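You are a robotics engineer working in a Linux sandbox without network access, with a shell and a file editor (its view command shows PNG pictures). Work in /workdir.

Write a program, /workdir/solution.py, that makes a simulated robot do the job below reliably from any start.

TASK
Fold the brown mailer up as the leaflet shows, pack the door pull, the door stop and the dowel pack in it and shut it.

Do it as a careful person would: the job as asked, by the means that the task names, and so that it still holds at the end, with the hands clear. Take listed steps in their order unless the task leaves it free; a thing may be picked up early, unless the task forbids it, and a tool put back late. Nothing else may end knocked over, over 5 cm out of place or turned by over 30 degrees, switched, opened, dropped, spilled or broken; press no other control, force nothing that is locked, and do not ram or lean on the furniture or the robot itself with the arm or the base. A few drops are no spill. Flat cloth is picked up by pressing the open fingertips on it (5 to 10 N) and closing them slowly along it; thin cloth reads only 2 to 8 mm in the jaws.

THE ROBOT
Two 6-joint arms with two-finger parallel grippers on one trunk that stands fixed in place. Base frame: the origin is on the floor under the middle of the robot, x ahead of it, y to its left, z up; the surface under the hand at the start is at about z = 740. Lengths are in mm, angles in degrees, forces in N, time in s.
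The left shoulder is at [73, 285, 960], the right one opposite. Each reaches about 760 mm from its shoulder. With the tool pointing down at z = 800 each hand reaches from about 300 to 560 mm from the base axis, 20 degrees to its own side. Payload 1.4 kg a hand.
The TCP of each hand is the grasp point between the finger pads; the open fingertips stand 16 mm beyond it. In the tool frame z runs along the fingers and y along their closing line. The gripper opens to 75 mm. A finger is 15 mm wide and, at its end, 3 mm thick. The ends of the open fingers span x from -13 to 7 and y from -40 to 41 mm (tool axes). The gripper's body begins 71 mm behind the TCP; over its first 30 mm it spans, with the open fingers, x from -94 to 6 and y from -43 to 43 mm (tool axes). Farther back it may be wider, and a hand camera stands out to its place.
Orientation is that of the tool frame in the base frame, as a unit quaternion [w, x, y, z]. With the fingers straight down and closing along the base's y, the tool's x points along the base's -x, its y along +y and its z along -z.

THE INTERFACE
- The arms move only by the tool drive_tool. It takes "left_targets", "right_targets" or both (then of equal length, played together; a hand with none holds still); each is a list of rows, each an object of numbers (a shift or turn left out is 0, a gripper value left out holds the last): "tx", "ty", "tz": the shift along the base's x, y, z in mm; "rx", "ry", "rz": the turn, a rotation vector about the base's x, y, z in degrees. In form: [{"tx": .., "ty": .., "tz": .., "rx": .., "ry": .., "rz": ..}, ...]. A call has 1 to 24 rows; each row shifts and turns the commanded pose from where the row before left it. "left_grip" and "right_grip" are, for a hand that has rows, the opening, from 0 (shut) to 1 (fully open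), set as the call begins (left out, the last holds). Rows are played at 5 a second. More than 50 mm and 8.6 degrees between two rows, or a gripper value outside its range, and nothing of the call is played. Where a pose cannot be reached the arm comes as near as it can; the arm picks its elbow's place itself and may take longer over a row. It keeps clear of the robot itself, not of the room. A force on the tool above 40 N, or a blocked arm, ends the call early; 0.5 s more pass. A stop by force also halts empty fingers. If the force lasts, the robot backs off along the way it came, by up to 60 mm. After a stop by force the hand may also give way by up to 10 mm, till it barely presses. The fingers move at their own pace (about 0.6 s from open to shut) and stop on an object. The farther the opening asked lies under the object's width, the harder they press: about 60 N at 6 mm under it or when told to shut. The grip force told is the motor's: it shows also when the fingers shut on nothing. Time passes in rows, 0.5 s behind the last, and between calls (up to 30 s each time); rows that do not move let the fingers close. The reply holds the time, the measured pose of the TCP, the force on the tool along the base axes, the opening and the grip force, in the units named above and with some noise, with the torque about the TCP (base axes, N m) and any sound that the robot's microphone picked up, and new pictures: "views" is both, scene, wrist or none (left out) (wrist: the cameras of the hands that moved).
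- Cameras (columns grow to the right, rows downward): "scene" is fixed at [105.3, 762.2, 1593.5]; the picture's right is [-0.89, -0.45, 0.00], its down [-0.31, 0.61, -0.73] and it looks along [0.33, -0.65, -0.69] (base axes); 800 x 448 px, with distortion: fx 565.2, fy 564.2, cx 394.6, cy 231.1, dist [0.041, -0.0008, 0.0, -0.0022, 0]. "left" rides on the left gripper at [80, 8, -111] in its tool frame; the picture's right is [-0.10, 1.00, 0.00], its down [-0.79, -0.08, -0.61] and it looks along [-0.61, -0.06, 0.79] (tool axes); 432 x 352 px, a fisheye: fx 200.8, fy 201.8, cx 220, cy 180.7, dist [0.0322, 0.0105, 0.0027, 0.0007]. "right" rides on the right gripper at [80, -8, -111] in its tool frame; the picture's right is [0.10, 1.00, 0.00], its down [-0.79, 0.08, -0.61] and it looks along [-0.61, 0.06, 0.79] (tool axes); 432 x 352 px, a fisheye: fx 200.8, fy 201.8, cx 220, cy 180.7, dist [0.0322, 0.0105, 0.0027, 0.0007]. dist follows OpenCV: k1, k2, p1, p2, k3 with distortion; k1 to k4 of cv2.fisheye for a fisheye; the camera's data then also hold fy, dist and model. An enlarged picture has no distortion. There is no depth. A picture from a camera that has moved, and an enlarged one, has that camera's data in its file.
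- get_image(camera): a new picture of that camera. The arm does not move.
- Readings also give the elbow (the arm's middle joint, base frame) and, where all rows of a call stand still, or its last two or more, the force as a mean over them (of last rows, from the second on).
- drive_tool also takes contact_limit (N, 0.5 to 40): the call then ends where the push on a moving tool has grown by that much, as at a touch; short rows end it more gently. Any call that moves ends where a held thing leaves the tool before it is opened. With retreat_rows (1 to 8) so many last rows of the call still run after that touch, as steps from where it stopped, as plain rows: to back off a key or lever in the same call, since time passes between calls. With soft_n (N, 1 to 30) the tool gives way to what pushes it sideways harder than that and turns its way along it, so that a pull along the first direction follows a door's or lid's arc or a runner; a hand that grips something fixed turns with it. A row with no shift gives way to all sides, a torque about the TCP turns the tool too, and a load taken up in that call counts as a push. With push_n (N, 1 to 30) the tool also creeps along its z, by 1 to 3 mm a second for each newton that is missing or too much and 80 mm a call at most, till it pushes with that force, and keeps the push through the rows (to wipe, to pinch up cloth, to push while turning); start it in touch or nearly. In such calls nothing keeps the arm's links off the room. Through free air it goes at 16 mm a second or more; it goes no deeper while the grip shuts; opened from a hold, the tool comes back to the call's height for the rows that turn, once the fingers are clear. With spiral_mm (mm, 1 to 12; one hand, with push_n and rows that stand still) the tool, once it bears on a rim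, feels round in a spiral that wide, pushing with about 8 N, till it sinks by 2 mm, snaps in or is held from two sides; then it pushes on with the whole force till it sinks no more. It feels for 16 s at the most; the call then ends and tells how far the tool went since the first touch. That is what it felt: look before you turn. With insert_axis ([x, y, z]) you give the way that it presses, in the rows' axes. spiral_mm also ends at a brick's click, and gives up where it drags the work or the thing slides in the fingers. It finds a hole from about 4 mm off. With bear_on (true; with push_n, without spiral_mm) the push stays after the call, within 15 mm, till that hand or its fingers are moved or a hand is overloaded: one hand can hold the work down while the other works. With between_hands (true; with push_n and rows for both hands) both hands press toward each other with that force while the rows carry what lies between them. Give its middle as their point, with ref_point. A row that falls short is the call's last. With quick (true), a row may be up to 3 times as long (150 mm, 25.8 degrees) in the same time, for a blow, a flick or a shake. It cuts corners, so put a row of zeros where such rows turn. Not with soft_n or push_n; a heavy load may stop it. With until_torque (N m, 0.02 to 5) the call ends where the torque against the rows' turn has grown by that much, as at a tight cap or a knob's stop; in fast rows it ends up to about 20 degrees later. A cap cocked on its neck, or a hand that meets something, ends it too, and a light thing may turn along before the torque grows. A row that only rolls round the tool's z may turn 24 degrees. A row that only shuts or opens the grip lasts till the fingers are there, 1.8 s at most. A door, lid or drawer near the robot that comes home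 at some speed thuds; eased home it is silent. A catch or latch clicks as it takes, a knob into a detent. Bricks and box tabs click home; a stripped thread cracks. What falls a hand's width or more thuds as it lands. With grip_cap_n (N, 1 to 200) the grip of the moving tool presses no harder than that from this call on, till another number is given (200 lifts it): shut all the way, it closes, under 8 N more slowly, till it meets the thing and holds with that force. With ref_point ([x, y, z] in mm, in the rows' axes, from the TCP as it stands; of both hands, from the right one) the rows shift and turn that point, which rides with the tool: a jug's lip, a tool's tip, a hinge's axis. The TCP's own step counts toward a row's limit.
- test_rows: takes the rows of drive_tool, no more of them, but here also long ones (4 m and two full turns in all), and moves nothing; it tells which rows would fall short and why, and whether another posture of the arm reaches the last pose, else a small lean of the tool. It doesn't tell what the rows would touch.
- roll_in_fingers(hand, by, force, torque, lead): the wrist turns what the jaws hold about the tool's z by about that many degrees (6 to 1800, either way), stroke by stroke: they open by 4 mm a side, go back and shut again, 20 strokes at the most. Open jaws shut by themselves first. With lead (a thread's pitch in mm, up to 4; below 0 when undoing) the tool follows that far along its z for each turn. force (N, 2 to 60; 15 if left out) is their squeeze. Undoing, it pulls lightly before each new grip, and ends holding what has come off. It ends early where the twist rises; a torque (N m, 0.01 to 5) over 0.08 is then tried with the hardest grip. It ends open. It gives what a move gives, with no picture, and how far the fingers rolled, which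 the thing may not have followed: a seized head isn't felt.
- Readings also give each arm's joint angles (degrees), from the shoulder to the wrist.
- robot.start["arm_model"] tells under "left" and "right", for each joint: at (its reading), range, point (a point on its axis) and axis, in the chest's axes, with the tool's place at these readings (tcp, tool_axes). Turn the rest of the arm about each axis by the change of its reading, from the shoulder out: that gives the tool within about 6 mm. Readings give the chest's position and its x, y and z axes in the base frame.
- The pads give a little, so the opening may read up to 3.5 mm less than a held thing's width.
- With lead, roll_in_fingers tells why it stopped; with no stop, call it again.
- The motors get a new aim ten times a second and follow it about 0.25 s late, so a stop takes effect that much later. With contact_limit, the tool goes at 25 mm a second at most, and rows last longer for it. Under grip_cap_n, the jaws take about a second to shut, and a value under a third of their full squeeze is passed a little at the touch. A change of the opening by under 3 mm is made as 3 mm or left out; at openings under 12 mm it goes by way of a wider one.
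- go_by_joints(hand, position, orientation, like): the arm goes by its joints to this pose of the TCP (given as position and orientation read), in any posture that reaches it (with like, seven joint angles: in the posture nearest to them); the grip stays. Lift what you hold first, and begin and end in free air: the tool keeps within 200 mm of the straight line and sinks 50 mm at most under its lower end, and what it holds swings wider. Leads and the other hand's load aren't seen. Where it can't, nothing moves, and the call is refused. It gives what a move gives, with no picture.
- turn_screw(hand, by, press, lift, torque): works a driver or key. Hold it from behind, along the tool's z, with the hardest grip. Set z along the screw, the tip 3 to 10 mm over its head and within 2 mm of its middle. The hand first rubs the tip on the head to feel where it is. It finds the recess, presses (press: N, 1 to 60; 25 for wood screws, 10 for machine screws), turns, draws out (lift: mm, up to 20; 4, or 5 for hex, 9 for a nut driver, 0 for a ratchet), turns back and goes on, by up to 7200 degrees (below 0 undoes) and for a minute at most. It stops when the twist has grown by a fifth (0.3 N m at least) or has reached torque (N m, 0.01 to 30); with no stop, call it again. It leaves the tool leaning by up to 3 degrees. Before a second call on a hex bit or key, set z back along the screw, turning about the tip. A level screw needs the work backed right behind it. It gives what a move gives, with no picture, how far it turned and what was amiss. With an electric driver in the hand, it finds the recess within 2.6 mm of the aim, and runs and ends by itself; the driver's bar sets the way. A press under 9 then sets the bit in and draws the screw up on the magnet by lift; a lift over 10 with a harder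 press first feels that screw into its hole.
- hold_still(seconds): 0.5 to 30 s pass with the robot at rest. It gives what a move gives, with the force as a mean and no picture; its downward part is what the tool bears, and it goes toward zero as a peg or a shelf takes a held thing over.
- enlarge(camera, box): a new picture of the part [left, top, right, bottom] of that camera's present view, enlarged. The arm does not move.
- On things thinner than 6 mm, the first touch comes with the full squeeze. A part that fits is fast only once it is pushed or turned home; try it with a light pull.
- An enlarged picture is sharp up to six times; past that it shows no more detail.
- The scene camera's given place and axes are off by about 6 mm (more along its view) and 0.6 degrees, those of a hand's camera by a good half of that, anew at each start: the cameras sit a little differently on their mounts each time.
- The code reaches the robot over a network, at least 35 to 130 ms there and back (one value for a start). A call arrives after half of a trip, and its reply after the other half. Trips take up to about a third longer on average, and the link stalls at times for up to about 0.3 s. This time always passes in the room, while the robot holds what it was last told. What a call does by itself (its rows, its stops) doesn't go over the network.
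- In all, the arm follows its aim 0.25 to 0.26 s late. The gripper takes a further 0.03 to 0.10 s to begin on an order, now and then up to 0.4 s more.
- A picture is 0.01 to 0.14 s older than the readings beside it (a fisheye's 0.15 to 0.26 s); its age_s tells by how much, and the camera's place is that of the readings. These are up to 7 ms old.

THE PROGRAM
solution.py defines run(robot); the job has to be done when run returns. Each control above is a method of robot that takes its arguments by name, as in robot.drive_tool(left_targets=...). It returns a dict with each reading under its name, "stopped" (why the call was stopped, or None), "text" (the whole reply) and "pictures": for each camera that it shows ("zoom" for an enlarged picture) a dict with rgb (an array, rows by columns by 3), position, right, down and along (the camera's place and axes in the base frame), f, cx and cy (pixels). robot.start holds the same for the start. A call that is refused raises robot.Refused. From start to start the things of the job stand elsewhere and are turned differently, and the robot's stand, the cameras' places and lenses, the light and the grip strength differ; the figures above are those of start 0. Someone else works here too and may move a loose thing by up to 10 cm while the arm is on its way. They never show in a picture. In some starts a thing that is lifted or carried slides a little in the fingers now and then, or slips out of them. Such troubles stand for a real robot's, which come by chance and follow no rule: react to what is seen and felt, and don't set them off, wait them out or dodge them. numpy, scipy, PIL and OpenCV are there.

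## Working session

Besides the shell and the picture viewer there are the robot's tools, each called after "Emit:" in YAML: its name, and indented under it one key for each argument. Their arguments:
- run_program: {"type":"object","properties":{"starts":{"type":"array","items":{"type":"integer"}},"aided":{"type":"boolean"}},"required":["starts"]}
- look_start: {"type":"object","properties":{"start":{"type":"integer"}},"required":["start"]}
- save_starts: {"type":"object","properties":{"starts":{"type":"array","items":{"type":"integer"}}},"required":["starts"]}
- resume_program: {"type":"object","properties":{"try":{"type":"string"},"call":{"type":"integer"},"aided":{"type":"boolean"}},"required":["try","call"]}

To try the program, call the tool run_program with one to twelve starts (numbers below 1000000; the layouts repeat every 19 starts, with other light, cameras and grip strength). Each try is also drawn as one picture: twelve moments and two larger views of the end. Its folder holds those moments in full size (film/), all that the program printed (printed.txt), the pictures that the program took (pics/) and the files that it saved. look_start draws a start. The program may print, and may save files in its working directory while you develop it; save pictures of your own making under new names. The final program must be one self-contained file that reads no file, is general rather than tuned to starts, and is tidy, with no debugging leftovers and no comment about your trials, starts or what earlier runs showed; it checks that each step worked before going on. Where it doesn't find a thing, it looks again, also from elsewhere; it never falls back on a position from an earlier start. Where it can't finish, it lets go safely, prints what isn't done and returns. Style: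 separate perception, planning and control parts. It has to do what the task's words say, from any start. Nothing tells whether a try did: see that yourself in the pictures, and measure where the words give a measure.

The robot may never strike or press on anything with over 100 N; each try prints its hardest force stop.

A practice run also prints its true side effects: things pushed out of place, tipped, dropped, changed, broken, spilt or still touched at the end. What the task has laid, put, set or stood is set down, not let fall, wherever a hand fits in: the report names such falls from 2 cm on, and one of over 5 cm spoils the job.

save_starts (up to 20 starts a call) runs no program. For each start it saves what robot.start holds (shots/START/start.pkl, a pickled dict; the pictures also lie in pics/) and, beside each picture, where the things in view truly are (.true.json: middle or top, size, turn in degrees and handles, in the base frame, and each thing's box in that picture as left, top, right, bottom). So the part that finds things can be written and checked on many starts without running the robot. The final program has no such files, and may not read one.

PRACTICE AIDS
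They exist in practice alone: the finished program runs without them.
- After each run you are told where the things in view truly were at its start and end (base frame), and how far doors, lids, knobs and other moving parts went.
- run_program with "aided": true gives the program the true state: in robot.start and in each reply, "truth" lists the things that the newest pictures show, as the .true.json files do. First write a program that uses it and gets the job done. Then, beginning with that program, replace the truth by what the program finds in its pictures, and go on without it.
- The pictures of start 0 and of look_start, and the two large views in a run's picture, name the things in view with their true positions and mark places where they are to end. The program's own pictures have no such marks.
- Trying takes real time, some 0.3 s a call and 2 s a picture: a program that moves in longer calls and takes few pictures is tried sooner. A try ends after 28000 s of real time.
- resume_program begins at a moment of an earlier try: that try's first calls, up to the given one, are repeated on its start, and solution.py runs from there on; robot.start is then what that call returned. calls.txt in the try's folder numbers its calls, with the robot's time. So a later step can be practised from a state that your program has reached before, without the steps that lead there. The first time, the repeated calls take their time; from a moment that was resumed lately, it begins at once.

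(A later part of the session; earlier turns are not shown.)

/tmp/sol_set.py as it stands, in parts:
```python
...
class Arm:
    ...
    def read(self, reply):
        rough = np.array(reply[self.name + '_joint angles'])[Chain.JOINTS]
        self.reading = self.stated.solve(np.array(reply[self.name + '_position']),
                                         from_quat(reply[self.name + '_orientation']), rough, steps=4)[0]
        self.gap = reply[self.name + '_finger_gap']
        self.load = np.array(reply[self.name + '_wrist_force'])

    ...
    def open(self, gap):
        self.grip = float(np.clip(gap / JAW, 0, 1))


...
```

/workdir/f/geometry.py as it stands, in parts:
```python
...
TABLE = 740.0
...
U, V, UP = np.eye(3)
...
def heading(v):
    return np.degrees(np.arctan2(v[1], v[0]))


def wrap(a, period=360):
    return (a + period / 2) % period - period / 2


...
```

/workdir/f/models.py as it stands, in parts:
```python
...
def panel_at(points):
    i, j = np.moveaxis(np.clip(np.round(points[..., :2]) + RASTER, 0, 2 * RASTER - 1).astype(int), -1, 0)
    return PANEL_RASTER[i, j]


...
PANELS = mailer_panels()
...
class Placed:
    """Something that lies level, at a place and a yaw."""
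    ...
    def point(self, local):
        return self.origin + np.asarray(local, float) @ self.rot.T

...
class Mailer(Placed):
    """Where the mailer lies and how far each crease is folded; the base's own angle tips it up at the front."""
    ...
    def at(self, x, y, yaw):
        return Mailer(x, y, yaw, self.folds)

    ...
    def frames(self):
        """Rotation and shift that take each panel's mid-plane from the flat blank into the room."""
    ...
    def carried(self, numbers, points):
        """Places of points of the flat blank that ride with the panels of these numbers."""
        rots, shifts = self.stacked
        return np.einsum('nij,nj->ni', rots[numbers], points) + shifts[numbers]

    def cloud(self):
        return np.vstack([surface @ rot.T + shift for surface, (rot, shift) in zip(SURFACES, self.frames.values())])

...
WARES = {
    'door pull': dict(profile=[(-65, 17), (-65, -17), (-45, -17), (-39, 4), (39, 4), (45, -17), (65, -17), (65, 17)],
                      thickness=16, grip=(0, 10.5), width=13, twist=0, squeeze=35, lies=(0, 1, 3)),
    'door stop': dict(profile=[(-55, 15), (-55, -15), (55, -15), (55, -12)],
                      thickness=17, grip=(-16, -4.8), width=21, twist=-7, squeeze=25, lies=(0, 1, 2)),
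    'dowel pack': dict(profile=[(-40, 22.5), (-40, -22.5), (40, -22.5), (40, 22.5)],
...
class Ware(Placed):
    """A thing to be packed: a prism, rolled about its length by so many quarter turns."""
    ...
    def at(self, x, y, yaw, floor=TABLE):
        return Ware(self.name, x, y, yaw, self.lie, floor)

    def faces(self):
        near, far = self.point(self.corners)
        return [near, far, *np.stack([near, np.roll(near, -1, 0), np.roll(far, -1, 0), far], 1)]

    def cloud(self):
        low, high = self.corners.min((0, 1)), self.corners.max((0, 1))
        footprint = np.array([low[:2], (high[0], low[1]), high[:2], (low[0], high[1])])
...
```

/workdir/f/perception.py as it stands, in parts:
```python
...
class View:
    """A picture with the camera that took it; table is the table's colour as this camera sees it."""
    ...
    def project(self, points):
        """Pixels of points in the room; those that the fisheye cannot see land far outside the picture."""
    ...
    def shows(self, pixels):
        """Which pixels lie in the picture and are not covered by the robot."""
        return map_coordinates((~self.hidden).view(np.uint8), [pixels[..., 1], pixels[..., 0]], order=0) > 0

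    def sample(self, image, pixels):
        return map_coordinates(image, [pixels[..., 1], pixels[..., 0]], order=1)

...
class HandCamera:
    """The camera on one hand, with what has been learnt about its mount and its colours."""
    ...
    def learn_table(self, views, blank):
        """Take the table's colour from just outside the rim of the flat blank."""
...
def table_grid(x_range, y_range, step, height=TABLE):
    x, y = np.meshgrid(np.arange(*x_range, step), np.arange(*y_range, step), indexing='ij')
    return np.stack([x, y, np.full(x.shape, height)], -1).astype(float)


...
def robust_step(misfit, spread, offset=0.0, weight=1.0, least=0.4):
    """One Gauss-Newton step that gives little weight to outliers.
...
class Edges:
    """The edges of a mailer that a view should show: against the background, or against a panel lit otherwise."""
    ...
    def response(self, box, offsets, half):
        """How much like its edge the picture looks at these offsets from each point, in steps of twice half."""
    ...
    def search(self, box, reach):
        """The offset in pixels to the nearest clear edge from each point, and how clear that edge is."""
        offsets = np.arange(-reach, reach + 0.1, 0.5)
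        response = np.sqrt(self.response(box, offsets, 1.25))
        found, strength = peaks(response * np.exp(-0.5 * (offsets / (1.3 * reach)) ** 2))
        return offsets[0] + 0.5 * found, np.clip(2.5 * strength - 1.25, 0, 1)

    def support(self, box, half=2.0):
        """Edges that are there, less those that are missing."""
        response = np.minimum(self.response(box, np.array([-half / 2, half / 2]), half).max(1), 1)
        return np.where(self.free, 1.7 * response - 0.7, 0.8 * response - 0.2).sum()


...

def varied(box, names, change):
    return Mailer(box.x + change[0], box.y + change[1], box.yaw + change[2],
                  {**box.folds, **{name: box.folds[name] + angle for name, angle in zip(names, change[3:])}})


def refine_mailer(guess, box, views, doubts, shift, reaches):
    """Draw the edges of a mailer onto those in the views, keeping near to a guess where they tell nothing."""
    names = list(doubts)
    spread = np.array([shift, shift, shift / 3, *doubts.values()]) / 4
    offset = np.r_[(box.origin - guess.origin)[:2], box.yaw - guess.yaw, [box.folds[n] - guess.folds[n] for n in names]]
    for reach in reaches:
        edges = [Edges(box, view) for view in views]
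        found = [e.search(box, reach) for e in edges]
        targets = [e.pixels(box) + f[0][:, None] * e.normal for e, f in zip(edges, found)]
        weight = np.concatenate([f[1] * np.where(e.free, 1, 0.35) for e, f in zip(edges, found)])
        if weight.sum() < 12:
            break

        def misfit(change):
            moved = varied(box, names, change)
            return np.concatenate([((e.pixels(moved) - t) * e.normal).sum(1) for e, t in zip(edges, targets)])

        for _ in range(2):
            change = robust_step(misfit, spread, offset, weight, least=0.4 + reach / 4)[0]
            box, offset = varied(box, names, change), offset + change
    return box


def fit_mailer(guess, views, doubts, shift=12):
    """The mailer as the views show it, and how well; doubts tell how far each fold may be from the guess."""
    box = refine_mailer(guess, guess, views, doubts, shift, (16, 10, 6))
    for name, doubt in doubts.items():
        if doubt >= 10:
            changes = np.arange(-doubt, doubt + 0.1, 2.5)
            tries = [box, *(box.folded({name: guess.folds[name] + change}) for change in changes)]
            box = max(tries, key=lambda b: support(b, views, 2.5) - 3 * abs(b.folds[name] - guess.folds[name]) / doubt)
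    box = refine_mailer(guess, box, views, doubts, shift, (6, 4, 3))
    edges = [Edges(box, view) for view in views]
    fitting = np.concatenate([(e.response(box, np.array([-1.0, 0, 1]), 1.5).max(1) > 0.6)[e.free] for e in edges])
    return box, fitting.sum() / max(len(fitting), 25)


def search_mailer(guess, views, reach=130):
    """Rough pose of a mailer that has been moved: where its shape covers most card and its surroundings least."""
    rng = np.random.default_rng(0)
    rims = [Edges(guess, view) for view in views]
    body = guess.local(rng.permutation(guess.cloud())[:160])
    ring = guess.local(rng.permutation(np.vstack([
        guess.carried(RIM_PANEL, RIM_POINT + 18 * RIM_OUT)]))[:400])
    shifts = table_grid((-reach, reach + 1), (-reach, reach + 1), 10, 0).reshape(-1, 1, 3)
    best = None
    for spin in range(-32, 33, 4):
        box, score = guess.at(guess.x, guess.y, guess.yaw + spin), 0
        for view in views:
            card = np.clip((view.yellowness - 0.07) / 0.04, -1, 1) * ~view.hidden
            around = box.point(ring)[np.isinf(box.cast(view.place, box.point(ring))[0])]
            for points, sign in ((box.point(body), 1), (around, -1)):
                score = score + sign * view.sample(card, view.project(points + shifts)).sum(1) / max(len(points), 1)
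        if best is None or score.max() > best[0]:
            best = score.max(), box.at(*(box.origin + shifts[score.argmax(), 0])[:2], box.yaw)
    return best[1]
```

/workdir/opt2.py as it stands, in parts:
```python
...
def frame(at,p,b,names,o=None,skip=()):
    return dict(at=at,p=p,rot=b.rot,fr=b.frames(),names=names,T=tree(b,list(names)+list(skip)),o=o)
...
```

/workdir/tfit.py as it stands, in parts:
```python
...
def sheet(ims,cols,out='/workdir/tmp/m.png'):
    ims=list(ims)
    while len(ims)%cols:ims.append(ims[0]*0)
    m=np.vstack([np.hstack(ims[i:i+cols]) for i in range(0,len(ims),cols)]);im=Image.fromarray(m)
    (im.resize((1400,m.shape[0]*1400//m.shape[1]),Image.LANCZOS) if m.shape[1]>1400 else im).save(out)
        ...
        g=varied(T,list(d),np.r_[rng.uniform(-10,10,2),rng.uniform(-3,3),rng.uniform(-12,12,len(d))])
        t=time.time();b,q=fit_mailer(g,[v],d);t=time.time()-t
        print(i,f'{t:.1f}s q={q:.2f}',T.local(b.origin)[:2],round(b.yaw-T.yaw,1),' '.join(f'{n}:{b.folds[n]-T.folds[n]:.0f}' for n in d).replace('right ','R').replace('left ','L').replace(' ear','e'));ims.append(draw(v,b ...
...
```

View /workdir/tmp/m.png

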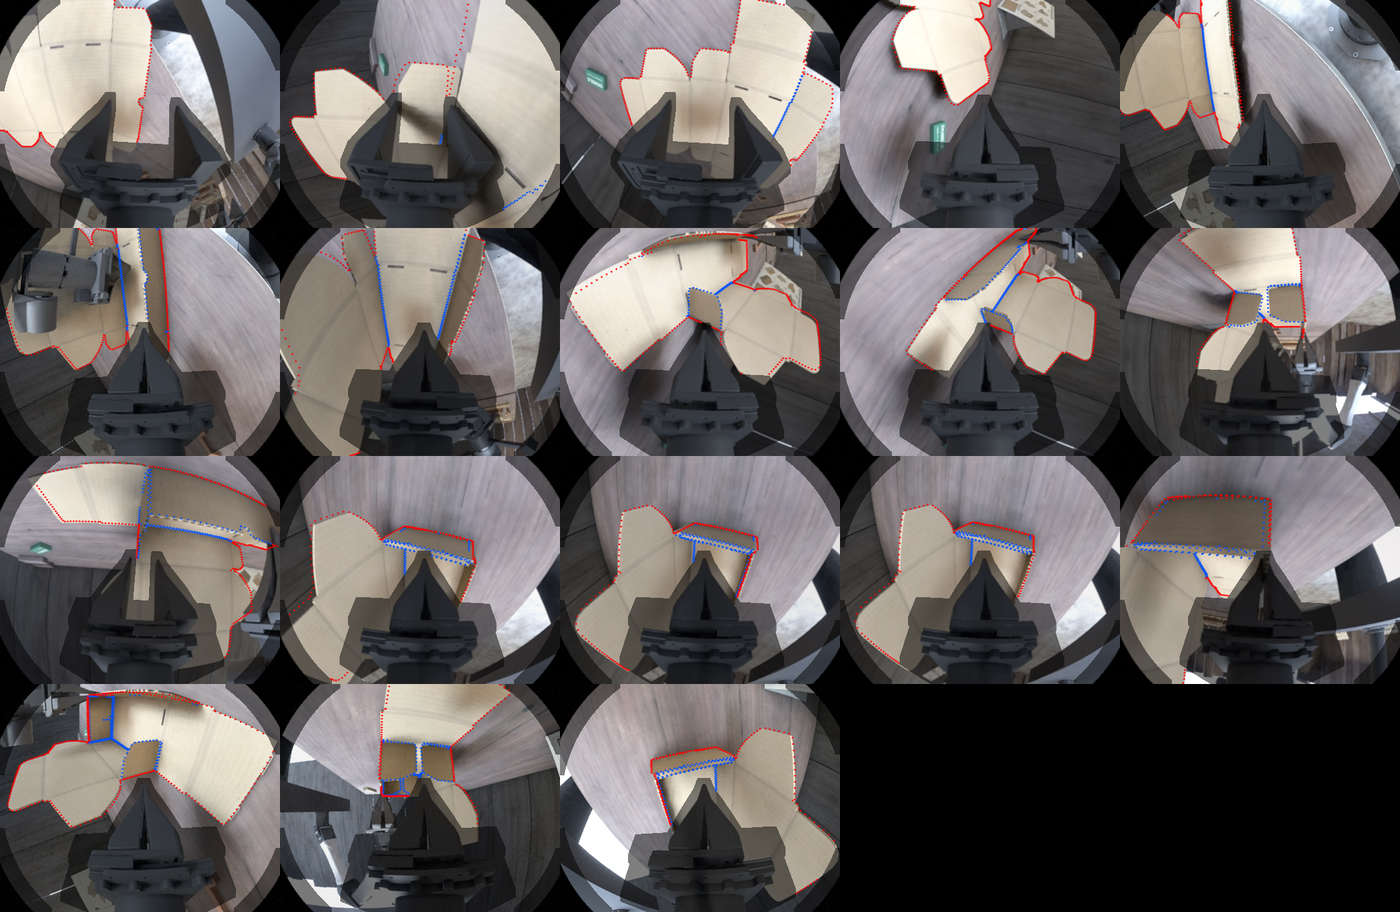

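```bash
cd /workdir && python3 - <<'E'
s=open('f/perception.py').read()
i=s.index('def varied(');j=s.index('def search_mailer(')
new='''def varied(box, names, change):
    return Mailer(box.x + change[0], box.y + change[1], box.yaw + change[2],
                  {**box.folds, **{name: box.folds[name] + angle for name, angle in zip(names, change[3:])}})


class MailerFit:
    """A mailer fitted to some views; doubts tell how far each fold may be from the guess, shift how far its place."""
    CAMERA_SPREAD = [0.35, 0.35, 0.5, 0.12, 0.12, 0.06]

    def __init__(self, guess, views, doubts, shift=12):
        self.guess, self.taken, self.names = guess, views, list(doubts)
        self.spread = np.r_[shift / 4, shift / 4, shift / 12, np.array([*doubts.values()]) / 4,
                            self.CAMERA_SPREAD * len(views)]
        self.change = np.zeros(len(self.spread))
        self.refine(16, 10, 6)
        for i, doubt in enumerate(doubts.values()):
            if doubt >= 10:
                self.scan(3 + i, doubt)
        self.refine(6, 4, 3)
        self.box, self.views = self.state(self.change)
        self.quality = [Edges(self.box, view).found(self.box) for view in self.views]

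    def state(self, change):
        cameras = change[3 + len(self.names):].reshape(-1, 6)
        return varied(self.guess, self.names, change), [view.moved(c) for view, c in zip(self.taken, cameras)]

    def scan(self, index, doubt):
        """Try one fold over its whole range."""
        def worth(angle):
            self.change[index] = angle
            return support(*self.state(self.change), 2.5) - 3 * abs(angle) / doubt
        self.change[index] = max([self.change[index], *np.arange(-doubt, doubt + 0.1, 2.5)], key=worth)

    def refine(self, *reaches):
        """Draw the mailer's edges onto those in the views, sought so many pixels away."""
        for reach in reaches:
            box, views = self.state(self.change)
            edges = [Edges(box, view) for view in views]
            found = [e.search(box, reach) for e in edges]
            targets = [e.pixels(box) + f[0][:, None] * e.normal for e, f in zip(edges, found)]
            weight = np.concatenate([f[1] * np.where(e.free, 1, 0.35) for e, f in zip(edges, found)])
            if weight.sum() < 12:
                return

            def misfit(step):
                moved, cameras = self.state(self.change + step)
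                return np.concatenate([((view.project(moved.carried(e.panel, e.points)) - target) * e.normal).sum(1)
                                       for view, e, target in zip(cameras, edges, targets)])

            for _ in range(2):
                self.change += robust_step(misfit, self.spread, self.change, weight, least=0.4 + reach / 4)[0]


'''
s=s[:i]+new+s[j:]
s=s.replace('''    def support(self, box, half=2.0):
''','''    def found(self, box):
        """The part of the outline that is where it should be."""
        there = self.response(box, np.array([-1.0, 0, 1]), 1.5).max(1) > 0.6
        return there[self.free].sum() / max(self.free.sum(), 25)

    def support(self, box, half=2.0):
''')
s+='''

class TableMap:
    """The extent of the table, and the tall things that stand on it."""
    STEP = 5

    def __init__(self, views, blank):
        self.grid = table_grid((60, 1100), (-850, 850), self.STEP)
        votes, count = np.zeros((2, *self.grid.shape[:2]))
        for view in views:
            pixels = view.project(self.grid)
            seen = view.shows(pixels)
            bare = (np.abs(view.sample(view.redness, pixels)) < 0.055) & (view.sample(view.yellowness, pixels) < 0.11)
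            votes, count = votes + (seen & bare), count + seen
        bare = cv2.medianBlur((votes > 0.45 * count).view(np.uint8), 3)
        card = cv2.dilate((panel_at(blank.local(self.grid)) >= 0).view(np.uint8), np.ones((5, 5), np.uint8)) > 0
        parts = label(cv2.morphologyEx(bare * ~card, cv2.MORPH_OPEN, np.ones((5, 5), np.uint8)))[0]
        beside = np.unique(parts[distance_transform_edt(~card) < 4])
        cells = self.grid[np.isin(parts, beside[beside > 0])]
        self.frame = min((Placed(0, 0, yaw) for yaw in np.arange(-9, 9, 0.5)), key=lambda f: self.area(f, cells))
        self.low, self.high = np.percentile(self.frame.local(cells)[:, :2], [0.3, 99.7], axis=0)
        other = (bare == 0) & ~card & (self.inset(self.grid) > 30)
        other = cv2.morphologyEx(other.view(np.uint8), cv2.MORPH_CLOSE, np.ones((3, 3), np.uint8))
        parts = label(cv2.morphologyEx(other, cv2.MORPH_OPEN, np.ones((3, 3), np.uint8)))[0]
        large = np.flatnonzero(np.bincount(parts.ravel())[1:] * self.STEP ** 2 > 25000) + 1
        self.tall = binary_fill_holes(np.isin(parts, large))
        self.clear = distance_transform_edt(~self.tall) * self.STEP

    @staticmethod
    def area(frame, cells):
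        return np.diff(np.percentile(frame.local(cells)[:, :2], [0.3, 99.7], axis=0), axis=0).prod()

    def inset(self, points):
        """How far points lie within the table's edges."""
        local = self.frame.local(points)[..., :2]
        return np.minimum(local - self.low, self.high - local).min(-1)

    def clearance(self, points):
        """How far points lie from the foot of anything tall."""
        cells = (points - self.grid[0, 0])[..., :2] / self.STEP
        return map_coordinates(self.clear, np.moveaxis(cells, -1, 0), order=1, mode='nearest')

    def cloud(self):
        rim = self.tall & (distance_transform_edt(self.tall) < 1.5)
        return (self.grid[rim][::2] + np.arange(0, 281, 14)[:, None, None] * UP).reshape(-1, 3)


def likeness(view, name):
    """Which pixels have the colour of a ware."""
    if name == 'door pull':
        return (view.redness > 0.045) & (view.yellowness > 0.035)
    if name == 'dowel pack':
        return view.redness < -0.2
    return (view.yellowness - 0.7 * view.redness > 0.125) & (view.redness < -0.04) & (view.redness > -0.2)


def silhouette(ware, eye, grid):
    """Which cells of a level grid a ware covers, seen from an eye."""
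    shape, step = np.zeros(grid.shape[:2], np.uint8), grid[1, 0, 0] - grid[0, 0, 0]
    for face in ware.faces():
        face = eye + (face - eye) * ((grid[0, 0, 2] - eye[2]) / (face[:, 2] - eye[2]))[:, None]
        cv2.fillPoly(shape, [np.round(16 * (face - grid[0, 0])[:, 1::-1] / step).astype(np.int32)], 1, shift=4)
    return shape > 0


def moments(points):
    """Middle of some points, and the heading of their length."""
    return points.mean(0), heading(np.linalg.eigh(np.cov(points[:, :2].T))[1][:, 1])


def match_ware(ware, eye, grid, patch, seen):
    """Shift and turn a ware till its silhouette lies like a patch of a grid; also gives how well they agree."""
    middle, length = moments(grid[patch])
    for _ in range(4):
        shape = silhouette(ware, eye, grid) & seen
        if shape.sum() < 30:
            return 0, ware
        centre, axis = moments(grid[shape])
        ware = ware.at(*(ware.origin + middle - centre)[:2], ware.yaw + wrap(length - axis, 180), ware.origin[2])
    shape = silhouette(ware, eye, grid) & seen
    return (shape & patch).sum() / (shape | patch).sum(), ware


def patches(view, name, grid, ignored=None):
    """The patches of a level grid that have about the colour and size of a ware, and the cells that are seen."""
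    pixels, step = view.project(grid), grid[1, 0, 0] - grid[0, 0, 0]
    seen = view.shows(pixels)
    if ignored is not None:
        seen &= ~ignored
    alike = (view.sample(likeness(view, name).astype(np.float32), pixels) > 0.5) & seen
    parts = label(cv2.morphologyEx(alike.view(np.uint8), cv2.MORPH_CLOSE, np.ones((3, 3), np.uint8)))[0]
    areas = np.bincount(parts.ravel()) * step ** 2
    return [binary_fill_holes(parts == i) & seen for i in range(1, len(areas)) if 600 < areas[i] < 12000], seen


def find_ware(view, name, box, table, near=None):
    """How well the best patch in a view matches a ware that lies on the table, and that ware."""
    if near is None:
        grid = table_grid((120, 900), (-750, 750), 3, TABLE + 8)
    else:
        grid = table_grid((near.x - 190, near.x + 190), (near.y - 190, near.y + 190), 1.25, TABLE + 8)
    covered = np.zeros(grid.shape[:2], np.uint8)
    for panel, (rot, shift) in zip(PANELS.values(), box.frames.values()):
        corners = np.c_[panel['outline'], np.zeros(len(panel['outline']))] @ rot.T + shift
        corners[:, 2] = np.minimum(corners[:, 2], view.place[2] - 20)
        cv2.fillPoly(covered, [np.round(shadow(corners, view.place, grid)).astype(np.int32)], 1)
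    step = grid[1, 0, 0] - grid[0, 0, 0]
    ignored = (distance_transform_edt(covered == 0) * step < 6) | (table.clearance(grid) < 6) | (table.inset(grid) < -25)
    found, seen = patches(view, name, grid, ignored)
    best = 0, None
    for patch in found:
        middle, length = moments(grid[patch])
        for lie, end in product(WARES[name]['lies'], (0, 180)):
            score, ware = match_ware(Ware(name, *middle[:2], length + end, lie), view.place, grid, patch, seen)
            shape = silhouette(ware, view.place, grid)
            score *= (0.96 if lie else 1) * min(1, 1.2 * (shape & seen).sum() / max(shape.sum(), 1))
            best = max(best, (score, ware), key=lambda item: item[0])
    return best
'''
s=s.replace('''def silhouette(ware, eye, grid):
    """Which cells of a level grid a ware covers, seen from an eye."""
    shape, step = np.zeros(grid.shape[:2], np.uint8), grid[1, 0, 0] - grid[0, 0, 0]
    for face in ware.faces():
        face = eye + (face - eye) * ((grid[0, 0, 2] - eye[2]) / (face[:, 2] - eye[2]))[:, None]
        cv2.fillPoly(shape, [np.round(16 * (face - grid[0, 0])[:, 1::-1] / step).astype(np.int32)], 1, shift=4)
    return shape > 0
''','''def silhouette(thing, eye, grid):
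    """Which cells of a level grid the faces of a thing cover, seen from an eye."""
    shape, step = np.zeros(grid.shape[:2], np.uint8), grid[1, 0, 0] - grid[0, 0, 0]
    for face in thing.faces():
        face = eye + (face - eye) * ((eye[2] - grid[0, 0, 2]) / np.maximum(eye[2] - face[:, 2], 20))[:, None]
        cv2.fillPoly(shape, [np.round(16 * (face - grid[0, 0])[:, 1::-1] / step).astype(np.int32)], 1, shift=4)
    return shape > 0
''')
i=s.index("    covered = np.zeros(grid.shape[:2], np.uint8)");j=s.index("    found, seen = patches(")
s=s[:i]+'''    off_card = distance_transform_edt(~silhouette(box, view.place, grid)) * (grid[1, 0, 0] - grid[0, 0, 0])
    ignored = (off_card < 6) | (table.clearance(grid) < 6) | (table.inset(grid) < -25)
'''+s[j:]
open('f/perception.py','w').write(s)
s=open('f/models.py').read()
s=s.replace('''    def cloud(self):
        return np.vstack([surface''','''    def faces(self):
        return [panel['outline'] @ rot.T[:2] + shift
                for panel, (rot, shift) in zip(PANELS.values(), self.frames.values())]

    def cloud(self):
        return np.vstack([surface''')
open('f/models.py','w').write(s)
E
sed -i 's/b,q=fit_mailer(g,\[v\],d)/F=MailerFit(g,[v],d);b,q,v=F.box,F.quality[0],F.views[0]/' tfit.py; python3 tfit.py 0
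cat > tmap.py <<'E'
from tfit import *
def rundir(s): return f'/workdir/runs/08{4 if s<12 else 5}_start{s}'
def survey(s):
    out,T=pickle.load(open(rundir(s)+'/survey.pkl','rb'));t,c=Mailer(*T[0]),Mailer(*T[1]);things={}
    V=[(o[0],o[1],View(o[2],o[3],o[4],o[5],None)) for o in out]
    for arm in('left','right'):
        cam=HandCamera.__new__(HandCamera);cam.learn_table([v for tag,a,v in V if a==arm and tag=='survey'],c)
        for tag,a,v in V:
            if a==arm:v.table=cam.table
    for o in out:
        for x in o[6] or []:
            if not x['name'].startswith('brown'):things[x['name']]=dict(x,cal=c.point(t.local(x['centre'])),calyaw=x['yaw']+c.yaw-t.yaw)
    return V,c,things
if __name__=='__main__':
    ims=[];import warnings;warnings.simplefilter('ignore');keep={}
    for s in range(19):
        V,b,T=survey(s);t=time.time();S=[v for tag,a,v in V if tag=='survey'];M=TableMap(S,b);t1=time.time()-t;txt='';W={}
        for n in WARES:
            sc,w=max((find_ware(v,n,b,M) for v in S),key=lambda x:x[0]);f=lambda w:f"{w.lie} {(w.origin-T[n]['cal'])[:2].round()} {wrap(w.yaw-T[n]['calyaw'],180 if n=='dowel pack' else 360):.0f}"
            txt+=f' | {sc:.2f} '+(f(w) if w else '-')
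            if w:
                sc,w=find_ware([v for tag,a,v in V if tag==n][0],n,b,M,w);txt+=f' > {sc:.2f} '+(f(w) if w else '-')
            W[n]=Ware(n,*T[n]['cal'][:2],T[n]['calyaw'])
        keep[s]=M,b,W
        print(s,f'{t1:.1f} {time.time()-t:.1f}s',M.frame.yaw,M.low.round(),M.high.round(),txt)
        A=[]
        for v in S:
            px=v.project(M.grid);im=np.stack([v.sample(v.picture['rgb'][...,k].astype(np.float32),px) for k in range(3)],-1);im[~v.shows(px)]=np.nan;A.append(im)
        im=np.nan_to_num(np.nanmedian(A,0))*1.3;im[np.abs(M.inset(M.grid))<3]=(0,255,0);im[(M.clear>0)&(M.clear<8)]=(255,0,0);ims.append(np.ascontiguousarray(im[::-1,::-1]).clip(0,255).astype(np.uint8))
    sheet(ims,4);pickle.dump(keep,open('/workdir/tmp/maps.pkl','wb'))
E
python3 tmap.py
```

```text
2 0.4s q=0.99 [1.6 8.1] -1.0 front:-1 back:3
3 0.5s q=0.68 [-0.6  4.4] 0.8 front:1 back:-2 lid:4 Rbacke:-17
4 0.6s q=0.93 [ 2.  -3.5] 0.6 base:1 front:5 back:3 lid:-2
5 0.4s q=0.91 [3.  1.2] -0.0 front:4 back:1 lid:-2
12 0.6s q=0.90 [-1.3 -5.6] 0.1 front:-2 back:1 lid:1 Rbacke:-3
15 0.7s q=0.98 [ 0.4 -4.8] -0.1 front:-2 back:-3 lid:7 Rbacke:2 Lbacke:0
16 0.6s q=0.79 [ 4.  -0.9] 0.1 front:-4 back:-1 lid:2 Rbacke:-0
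21 0.6s q=0.71 [ 8.2 -6.4] 1.0 front:-3 back:2 Rbacke:6 Lbacke:-11
22 0.6s q=0.85 [ 2.1 -4.4] 0.1 front:-4 back:2 Rbacke:-6 Lbacke:-1
26 0.7s q=0.90 [ 3.8 -5.6] 0.5 front:1 back:0 Rfronte:-6 Rbacke:5 Lbacke:-3
28 0.8s q=0.77 [ 2.5 -5.2] 0.3 front:11 back:1 lid:0 Rfronte:-2 Rbacke:1 Lbacke:-1
41 0.9s q=0.85 [-0.8  1. ] 0.6 front:1 back:-2 lid:-1 Rfronte:-6 Rbacke:-5 Router:-0 Rinner:6
47 0.9s q=0.73 [-0.4 -7.1] 1.1 front:8 back:-5 lid:4 Rfronte:12 Rbacke:8 Router:-1 Rinner:6
48 0.8s q=0.81 [-1.7  1.8] 0.5 front:-0 back:0 lid:-2 Rbacke:-5 Router:-1 Rinner:6
49 0.8s q=0.95 [-0.1  0.4] 0.4 front:1 back:-6 lid:8 Rbacke:-10 Router:0 Rinner:6
53 0.9s q=0.94 [-3.8 -6.1] -0.8 front:3 Rfronte:-4 Rbacke:-1 Router:10 Rinner:-1 Lbacke:-2
58 0.9s q=0.97 [-5.8 -7.7] -0.9 front:1 back:0 lid:-1 Router:4 Rinner:6 Lfronte:3 Lbacke:-3
68 0.8s q=0.97 [-2.7 -4.3] -0.5 front:4 back:-1 lid:1 Lfronte:-3 Lbacke:-5 Louter:-0 Linner:-2
0 0.1 1.5s -4.0 [ 171. -647.] [908. 896.]  | 0.90 0 [-3.  2.] 0 > 0.89 0 [1. 3.] -2 | 0.84 0 [ 4. -1.] -1 > 0.91 0 [-1. -1.] -0 | 0.93 0 [ 6. -3.] -1 > 0.96 0 [ 2. -3.] -1
1 0.1 1.2s 1.5 [ 222. -749.] [952. 831.]  | 0.92 0 [ 0. -0.] -0 > 0.91 0 [-6.  4.] 1 | 0.87 0 [-1. -2.] -0 > 0.91 0 [-0. -2.] 0 | 0.95 0 [ 4. -5.] 1 > 0.97 0 [ 0. -4.] 0
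2 0.1 1.4s -0.5 [ 103. -703.] [836. 849.]  | 0.91 0 [ 4. -3.] 1 > 0.90 0 [3. 4.] -0 | 0.85 0 [-1.  2.] 0 > 0.93 0 [-4. -0.] -0 | 0.96 0 [ 1. -4.] 1 > 0.90 0 [ 2. -6.] 9
3 0.1 1.2s -0.5 [ 107. -705.] [894. 848.]  | 0.84 0 [3. 2.] 0 > 0.92 0 [-2.  0.] 1 | 0.85 0 [-161.  129.] -159 > 0.91 0 [-2. -2.] 1 | 0.96 0 [7. 0.] -0 > 0.97 0 [ 2. -1.] -0
4 0.1 1.2s 0.0 [ 215. -750.] [940. 840.]  | 0.92 0 [2. 3.] -0 > 0.91 0 [-0.  2.] -0 | 0.87 0 [ 4. -3.] 1 > 0.88 0 [-1. -1.] 0 | 0.95 0 [ 2. -1.] 1 > 0.97 0 [ 3. -1.] 2
5 0.1 1.3s -1.0 [ 162. -749.] [900. 854.]  | 0.92 0 [6. 1.] 1 > 0.89 0 [3. 2.] -1 | 0.91 0 [ 0. -4.] -1 > 0.90 0 [-2. -1.] -1 | 0.95 0 [ 3. -6.] -1 > 0.96 0 [-1. -5.] -1
6 0.1 1.2s -1.0 [ 177. -611.] [898. 854.]  | 0.90 0 [2. 1.] 0 > 0.91 0 [2. 2.] -1 | 0.88 0 [3. 1.] -1 > 0.91 0 [-2. -0.] -0 | 0.95 0 [-2. -2.] 0 > 0.96 0 [ 0. -3.] 1
7 0.1 1.2s 2.0 [ 224. -608.] [960. 827.]  | 0.89 0 [-2.  1.] 1 > 0.86 0 [-8.  0.] 0 | 0.84 0 [ 6. -4.] -0 > 0.89 0 [ 3. -4.] 0 | 0.95 0 [4. 4.] 0 > 0.94 0 [3. 1.] -0
8 0.1 1.2s 1.0 [  98. -624.] [869. 835.]  | 0.90 0 [2. 3.] -1 > 0.87 0 [-1.  2.] -1 | 0.87 0 [0. 2.] -1 > 0.91 0 [-3.  1.] 0 | 0.96 0 [1. 0.] 2 > 0.98 0 [-5. -2.] 0
9 0.1 1.2s 0.0 [ 115. -640.] [1095.  840.]  | 0.91 0 [9. 4.] 1 > 0.84 0 [3. 4.] 1 | 0.81 0 [-263.  351.] -52 > 0.00 - | 0.96 0 [ 3. -1.] -3 > 0.97 0 [10. -0.] 0
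10 0.1 1.2s 0.5 [ 262. -553.] [1000.  832.]  | 0.87 0 [4. 9.] -0 > 0.51 0 [-72.  67.] 29 | 0.88 0 [-291. 1008.] 72 > 0.00 - | 0.94 0 [ 4. -2.] 0 > 0.97 0 [ 4. -0.] -0
11 0.1 1.4s -2.0 [ 273. -713.] [1033.  872.]  | 0.89 0 [5. 3.] -0 > 0.91 0 [7. 4.] -1 | 0.84 0 [ 4. -1.] 1 > 0.92 0 [ 2. -3.] -0 | 0.95 0 [-8. -0.] 1 > 0.92 0 [13. -5.] -2
12 0.1 1.6s -2.0 [ 209. -709.] [938. 853.]  | 0.92 0 [-1.  1.] -2 > 0.00 - | 0.90 0 [ 2. -1.] -1 > 0.68 0 [-6. -7.] -4 | 0.92 0 [ 3. -4.] -1 > 0.95 0 [-1. -2.] 0
13 0.1 1.4s 0.0 [ 215. -650.] [1020.  840.]  | 0.90 0 [-2.  3.] 1 > 0.92 0 [-2.  4.] 0 | 0.88 0 [585. 707.] 139 > 0.48 1 [631. 533.] 108 | 0.94 0 [ 8. -1.] 3 > 0.95 0 [ 2. -2.] 1
14 0.1 1.2s -1.5 [ 215. -606.] [949. 860.]  | 0.91 0 [ 5. -0.] -1 > 0.87 0 [5. 5.] -1 | 0.86 0 [4. 1.] -0 > 0.89 0 [ 1. -1.] -0 | 0.95 0 [ 5. -4.] -0 > 0.97 0 [ 2. -3.] 0
15 0.1 1.3s -1.5 [ 219. -699.] [948. 862.]  | 0.90 0 [5. 3.] 1 > 0.89 0 [-1.  5.] 0 | 0.89 0 [4. 0.] 0 > 0.91 0 [ 1. -1.] -0 | 0.95 0 [ 6. -3.] -0 > 0.97 0 [ 6. -4.] -1
16 0.1 1.6s 0.5 [ 320. -771.] [1064.  810.]  | 0.91 0 [-1.  2.] 0 > 0.91 0 [-0.  2.] -0 | 0.84 2 [ -4. -22.] -15 > 0.89 0 [ 4. -7.] 0 | 0.95 0 [  7. -14.] -0 > 0.93 0 [ 21. -13.] -2
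17 0.1 1.3s -1.5 [ 224. -611.] [950. 862.]  | 0.91 0 [-3.  2.] 2 > 0.92 0 [-3.  5.] 1 | 0.86 0 [ 4. -3.] 0 > 0.93 0 [ 1. -4.] 1 | 0.94 0 [ 7. -2.] -1 > 0.96 0 [ 8. -0.] 1
18 0.1 1.2s 1.0 [ 263. -554.] [987. 834.]  | 0.90 0 [6. 3.] -0 > 0.91 0 [5. 5.] -1 | 0.89 0 [2. 1.] 1 > 0.92 0 [0. 1.] 0 | 0.94 0 [2. 3.] -3 > 0.96 0 [ 1. -1.] 1
```

View /workdir/tmp/m.png

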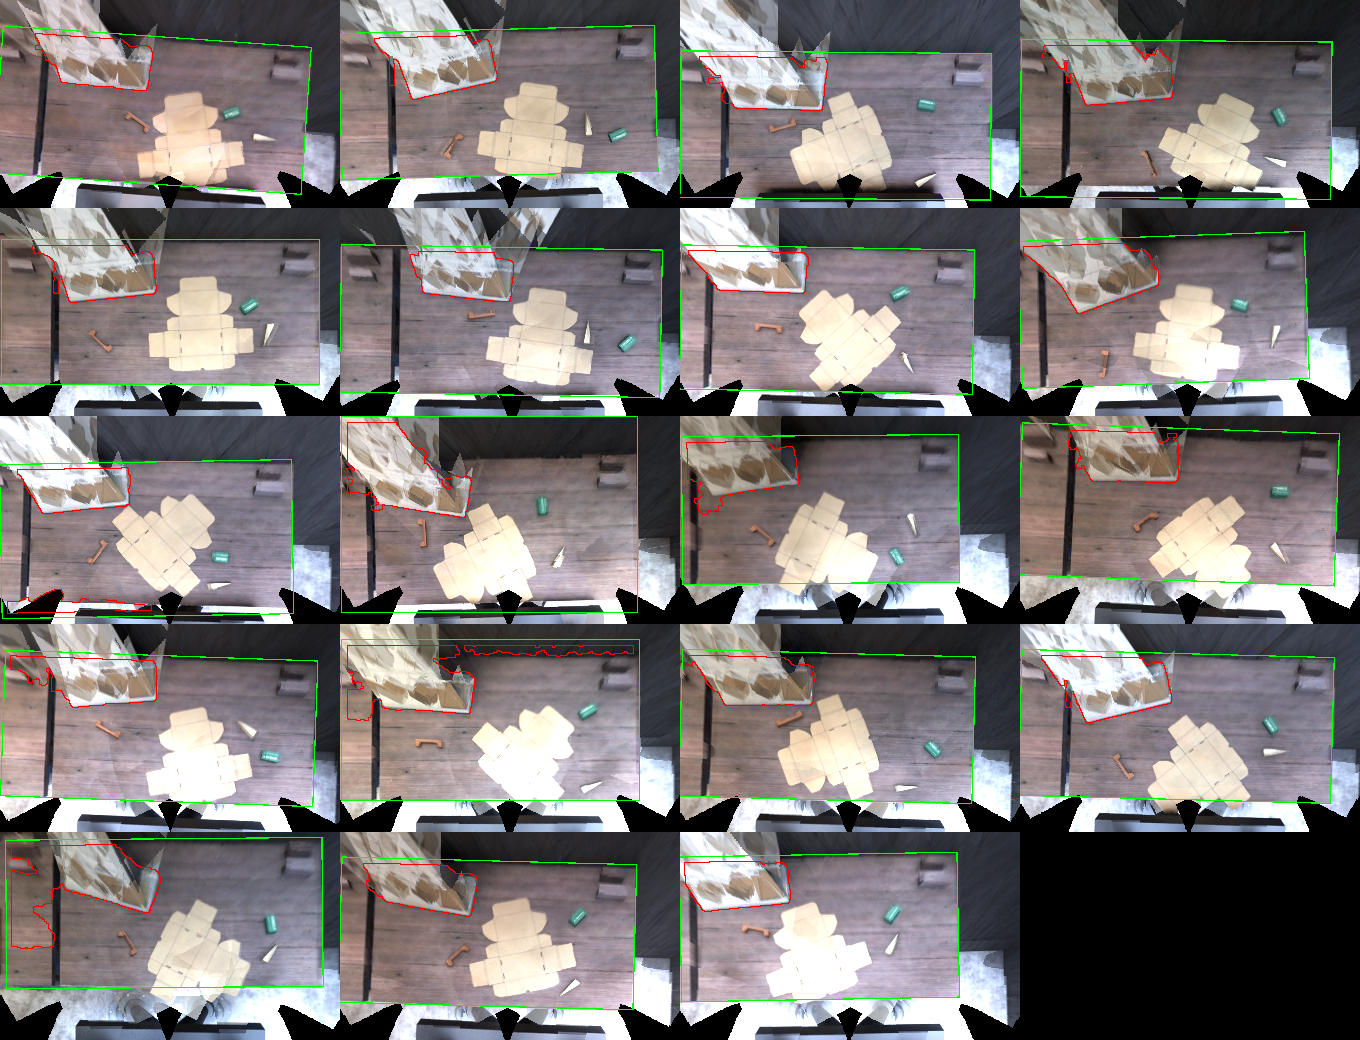

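```bash
cd /workdir && python3 - <<'E'
s=open('f/perception.py').read()
s=s.replace('''            votes, count = votes + (seen & bare), count + seen
''','''            light = view.sample(view.brightness, pixels)
            bare &= seen & (light > np.median(light[bare & seen & middle]) - 0.5)
            votes, count = votes + bare, count + seen
''').replace('''        votes, count = np.zeros((2, *self.grid.shape[:2]))
''','''        votes, count = np.zeros((2, *self.grid.shape[:2]))
        middle = np.linalg.norm(self.grid - blank.origin, axis=-1) < 600
''').replace("np.ones((5, 5), np.uint8)))[0]\n        beside","np.ones((7, 7), np.uint8)))[0]\n        beside")
i=s.index('def patches(')
s=s[:i]+'''def patches(view, name, grid, seen):
    """The patches of a level grid that have about the colour and the size of a ware."""
    alike = (view.sample(likeness(view, name).astype(np.float32), view.project(grid)) > 0.5) & seen
    parts = label(cv2.morphologyEx(alike.view(np.uint8), cv2.MORPH_CLOSE, np.ones((3, 3), np.uint8)))[0]
    areas = np.bincount(parts.ravel()) * (grid[1, 0, 0] - grid[0, 0, 0]) ** 2
    return [binary_fill_holes(parts == i) & seen for i in range(1, len(areas)) if 600 < areas[i] < 12000]


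def sight_ware(view, name, grid, box, table):
    """For each patch in a view that could be a ware on the table, how well it matches and how the ware would lie."""
    off_card = distance_transform_edt(~silhouette(box, view.place, grid)) * (grid[1, 0, 0] - grid[0, 0, 0])
    seen = view.shows(view.project(grid)) & (off_card > 6) & (table.clearance(grid) > 6) & (table.inset(grid) > -30)
    sightings = []
    for patch in patches(view, name, grid, seen):
        (middle, length), matches = moments(grid[patch]), []
        for lie, end in product(WARES[name]['lies'], (0, 180)):
            score, ware = match_ware(Ware(name, *middle[:2], length + end, lie), view.place, grid, patch, seen)
            shape = silhouette(ware, view.place, grid)
            matches.append((score * (0.96 if lie else 1) * min(1, 1.2 * (shape & seen).sum() / max(shape.sum(), 1)), ware))
        sightings.append(max(matches, key=lambda match: match[0]))
    return [sighting for sighting in sightings if sighting[0] > 0.62]


def find_ware(views, name, box, table, near=None):
    """The ware as it lies on the table, where most views agree, or None."""
    if near is None:
        grid = table_grid((120, 900), (-750, 750), 3, TABLE + 8)
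    else:
        grid = table_grid((near.x - 190, near.x + 190), (near.y - 190, near.y + 190), 1.25, TABLE + 8)
    sightings = [sighting for view in views for sighting in sight_ware(view, name, grid, box, table)]

    def worth(sighting):
        score, ware = sighting
        return score + sum(s - 0.6 for s, other in sightings if np.linalg.norm(other.origin - ware.origin) < 30)

    return max(sightings, key=worth)[1] if sightings else None
'''
open('f/perception.py','w').write(s)
s=open('tmap.py').read()
s=s.replace("sc,w=max((find_ware(v,n,b,M) for v in S),key=lambda x:x[0]);","w=find_ware(S,n,b,M);").replace("f' | {sc:.2f} '","' | '").replace("sc,w=find_ware([v for tag,a,v in V if tag==n][0],n,b,M,w);txt+=f' > {sc:.2f} '","w=find_ware([v for tag,a,v in V if tag==n],n,b,M,w);txt+=' > '")
open('tmap.py','w').write(s)
E
python3 tmap.py | cut -c1-170; python3 - <<'E'
import pickle
S=pickle.load(open('/workdir/tmp/set_083.pkl','rb'))
for i in (2,4,5,11,12,15,16,21,22,26,27,28,41,48,49,53,58,66,68):
    e=S[i];x,y,w,F=e['box'];print(i,e['n'],round(x),round(y),round(w),' '.join(f'{k}={F[k]:.0f}' for k in e['known'] if k in F and abs(F[k])>1).replace('right ','R').replace('left ','L').replace(' ear','e'))
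E
```

```text
0 0.1 1.6s -3.5 [ 177. -652.] [887. 649.]  | 0 [-3.  2.] 0 > 0 [1. 3.] -2 | 0 [ 4. -1.] -1 > 0 [-1. -1.] -0 | 0 [ 6. -3.] -1 > 0 [ 2. -3.] -1
1 0.1 1.4s 2.0 [ 223. -754.] [933. 546.]  | 0 [ 0. -0.] -0 > 0 [-6.  4.] 1 | 0 [-1. -2.] -0 > 0 [-0. -2.] 0 | 0 [ 4. -5.] 1 > 0 [ 0. -4.] 0
2 0.1 1.4s -2.0 [ 141. -691.] [844. 612.]  | 0 [ 4. -3.] 1 > 0 [3. 4.] -0 | 0 [-1.  2.] 0 > 0 [-4. -0.] -0 | 0 [ 1. -4.] 1 > 0 [ 2. -6.] 9
3 0.1 1.2s 0.5 [ 165. -712.] [868. 591.]  | 0 [3. 2.] 0 > 0 [-2.  0.] 1 | 1 [580. 555.] 7 > - | 0 [7. 0.] -0 > 0 [ 2. -1.] -0
4 0.1 1.2s -0.5 [ 213. -743.] [924. 553.]  | 0 [2. 3.] -0 > 0 [-0.  2.] -0 | 0 [ 4. -3.] 1 > 0 [-1. -1.] 0 | 0 [ 2. -1.] 1 > 0 [ 3. -1.] 2
5 0.1 1.3s 0.5 [ 164. -761.] [871. 542.]  | 0 [6. 1.] 1 > 0 [3. 2.] -1 | 0 [ 0. -4.] -1 > 0 [-2. -1.] -1 | 0 [ 3. -6.] -1 > 0 [-1. -5.] -1
6 0.1 1.3s -1.5 [ 180. -601.] [889. 696.]  | 0 [2. 1.] 0 > 0 [2. 2.] -1 | 0 [3. 1.] -1 > 0 [-2. -0.] -0 | 0 [-2. -2.] 0 > 0 [ 0. -3.] 1
7 0.1 1.3s 2.0 [ 225. -604.] [930. 695.]  | 0 [-2.  1.] 1 > 0 [-8.  0.] 0 | 0 [ 6. -4.] -0 > 0 [ 3. -4.] 0 | 0 [4. 4.] 0 > 0 [3. 1.] -0
8 0.1 1.2s -1.0 [ 158. -600.] [868. 703.]  | 0 [2. 3.] -1 > 0 [-1.  2.] -1 | 0 [0. 2.] -1 > 0 [-3.  1.] 0 | 0 [1. 0.] 2 > 0 [-5. -2.] 0
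9 0.1 1.4s 0.0 [ 175. -640.] [880. 665.]  | 0 [9. 4.] 1 > 0 [3. 4.] 1 | 0 [489. 755.] -66 > - | 0 [ 3. -1.] -3 > 0 [10. -0.] 0
10 0.1 1.5s 1.0 [ 262. -558.] [974. 746.]  | 0 [4. 9.] -0 > - | 0 [ 8. -0.] 0 > 0 [22.  2.] 2 | 0 [ 4. -2.] 0 > 0 [ 4. -0.] -0
11 0.1 1.4s -2.0 [ 273. -709.] [978. 600.]  | 0 [5. 3.] -0 > 0 [7. 4.] -1 | 0 [455. 993.] -1 > - | 0 [-8. -0.] 1 > 0 [13. -5.] -2
12 0.1 1.6s -1.5 [ 209. -703.] [909. 590.]  | 0 [-1.  1.] -2 > - | 0 [ 2. -1.] -1 > 0 [-6. -7.] -4 | 0 [ 3. -4.] -1 > 0 [-1. -2.] 0
13 0.1 1.4s 0.0 [ 220. -645.] [925. 645.]  | 0 [-2.  3.] 1 > 0 [-2.  4.] 0 | 0 [0. 1.] -0 > 0 [-2.  2.] -0 | 0 [ 8. -1.] 3 > 0 [ 2. -2.] 1
14 0.1 1.3s -1.5 [ 215. -603.] [920. 704.]  | 0 [ 5. -0.] -1 > 0 [5. 5.] -1 | 0 [4. 1.] -0 > 0 [ 1. -1.] -0 | 0 [ 5. -4.] -0 > 0 [ 2. -3.] 0
15 0.1 1.3s -1.0 [ 219. -705.] [932. 601.]  | 0 [5. 3.] 1 > 0 [-1.  5.] 0 | 0 [4. 0.] 0 > 0 [ 1. -1.] -0 | 0 [ 6. -3.] -0 > 0 [ 6. -4.] -1
16 0.1 1.4s 0.0 [ 325. -760.] [1035.  540.]  | 0 [-1.  2.] 0 > 0 [-0.  2.] -0 | 2 [ -4. -22.] -15 > 0 [ 4. -7.] 0 | 0 [  7. -14.] -0 > 0 [ 21. -13.] -2
17 0.1 1.3s -2.0 [ 225. -603.] [931. 699.]  | 0 [-3.  2.] 2 > 0 [-3.  5.] 1 | 0 [ 4. -3.] 0 > 0 [ 1. -4.] 1 | 0 [ 7. -2.] -1 > 0 [ 8. -0.] 1
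18 0.1 1.1s 1.0 [ 262. -552.] [968. 835.]  | 0 [6. 3.] -0 > 0 [5. 5.] -1 | 0 [2. 1.] 1 > 0 [0. 1.] 0 | 0 [2. 3.] -3 > 0 [ 1. -1.] 1
2 57 389 -43 -132 front=28
4 67 389 -45 -131 back=17 lid=-1 front=28
5 72 388 -44 -131 front=26 back=17 lid=-1
11 88 384 -43 -132 Rbacke=-18 front=26 back=89
12 89 384 -43 -132 Rbacke=-18 front=26 back=89
15 100 385 -43 -132 back=88 Rbacke=-18 front=83 Lbacke=-18
16 102 385 -43 -132 front=83 back=88 Rbacke=-18
21 126 418 2 -107 front=86 Rbacke=88 back=77 Lbacke=-18
22 132 438 18 -89 front=86 Rbacke=88 back=77 Lbacke=-18
26 143 438 19 -89 front=86 Rfronte=88 Rbacke=88 back=77 Lbacke=-18
27 147 438 19 -89 Rbacke=88 Rfronte=88 front=86 back=92
28 151 438 19 -89 front=86 Rfronte=88 Rbacke=88 back=90 Lbacke=-18
41 186 441 22 -89 Rtop=76 Rinner=103 Router=90 Rfronte=90 Rbacke=90 front=85 back=88
48 200 441 22 -89 Rtop=91 Rinner=89 Router=90 Rbacke=90 front=88 back=88
49 207 422 0 -75 front=89 Rtop=91 Rinner=89 Router=90 Rbacke=90 back=88
53 217 421 -1 -74 Rfronte=90 front=89 Rtop=91 Rinner=89 Router=90 Ltop=1 Linner=1 Lbacke=89 Rbacke=90
58 234 438 -22 -93 front=90 Rtop=91 Rinner=89 Router=90 Ltop=1 Lfronte=88 Linner=1 Lbacke=88 back=88
66 260 439 -24 -94 Ltop=78 Lfronte=90 Linner=102 Louter=90 Lbacke=90 front=90 back=88 Rtop=91
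68 267 439 -24 -94 Ltop=90 Linner=89 Louter=90 Lfronte=90 Lbacke=90 front=90 back=89 Rtop=91
```

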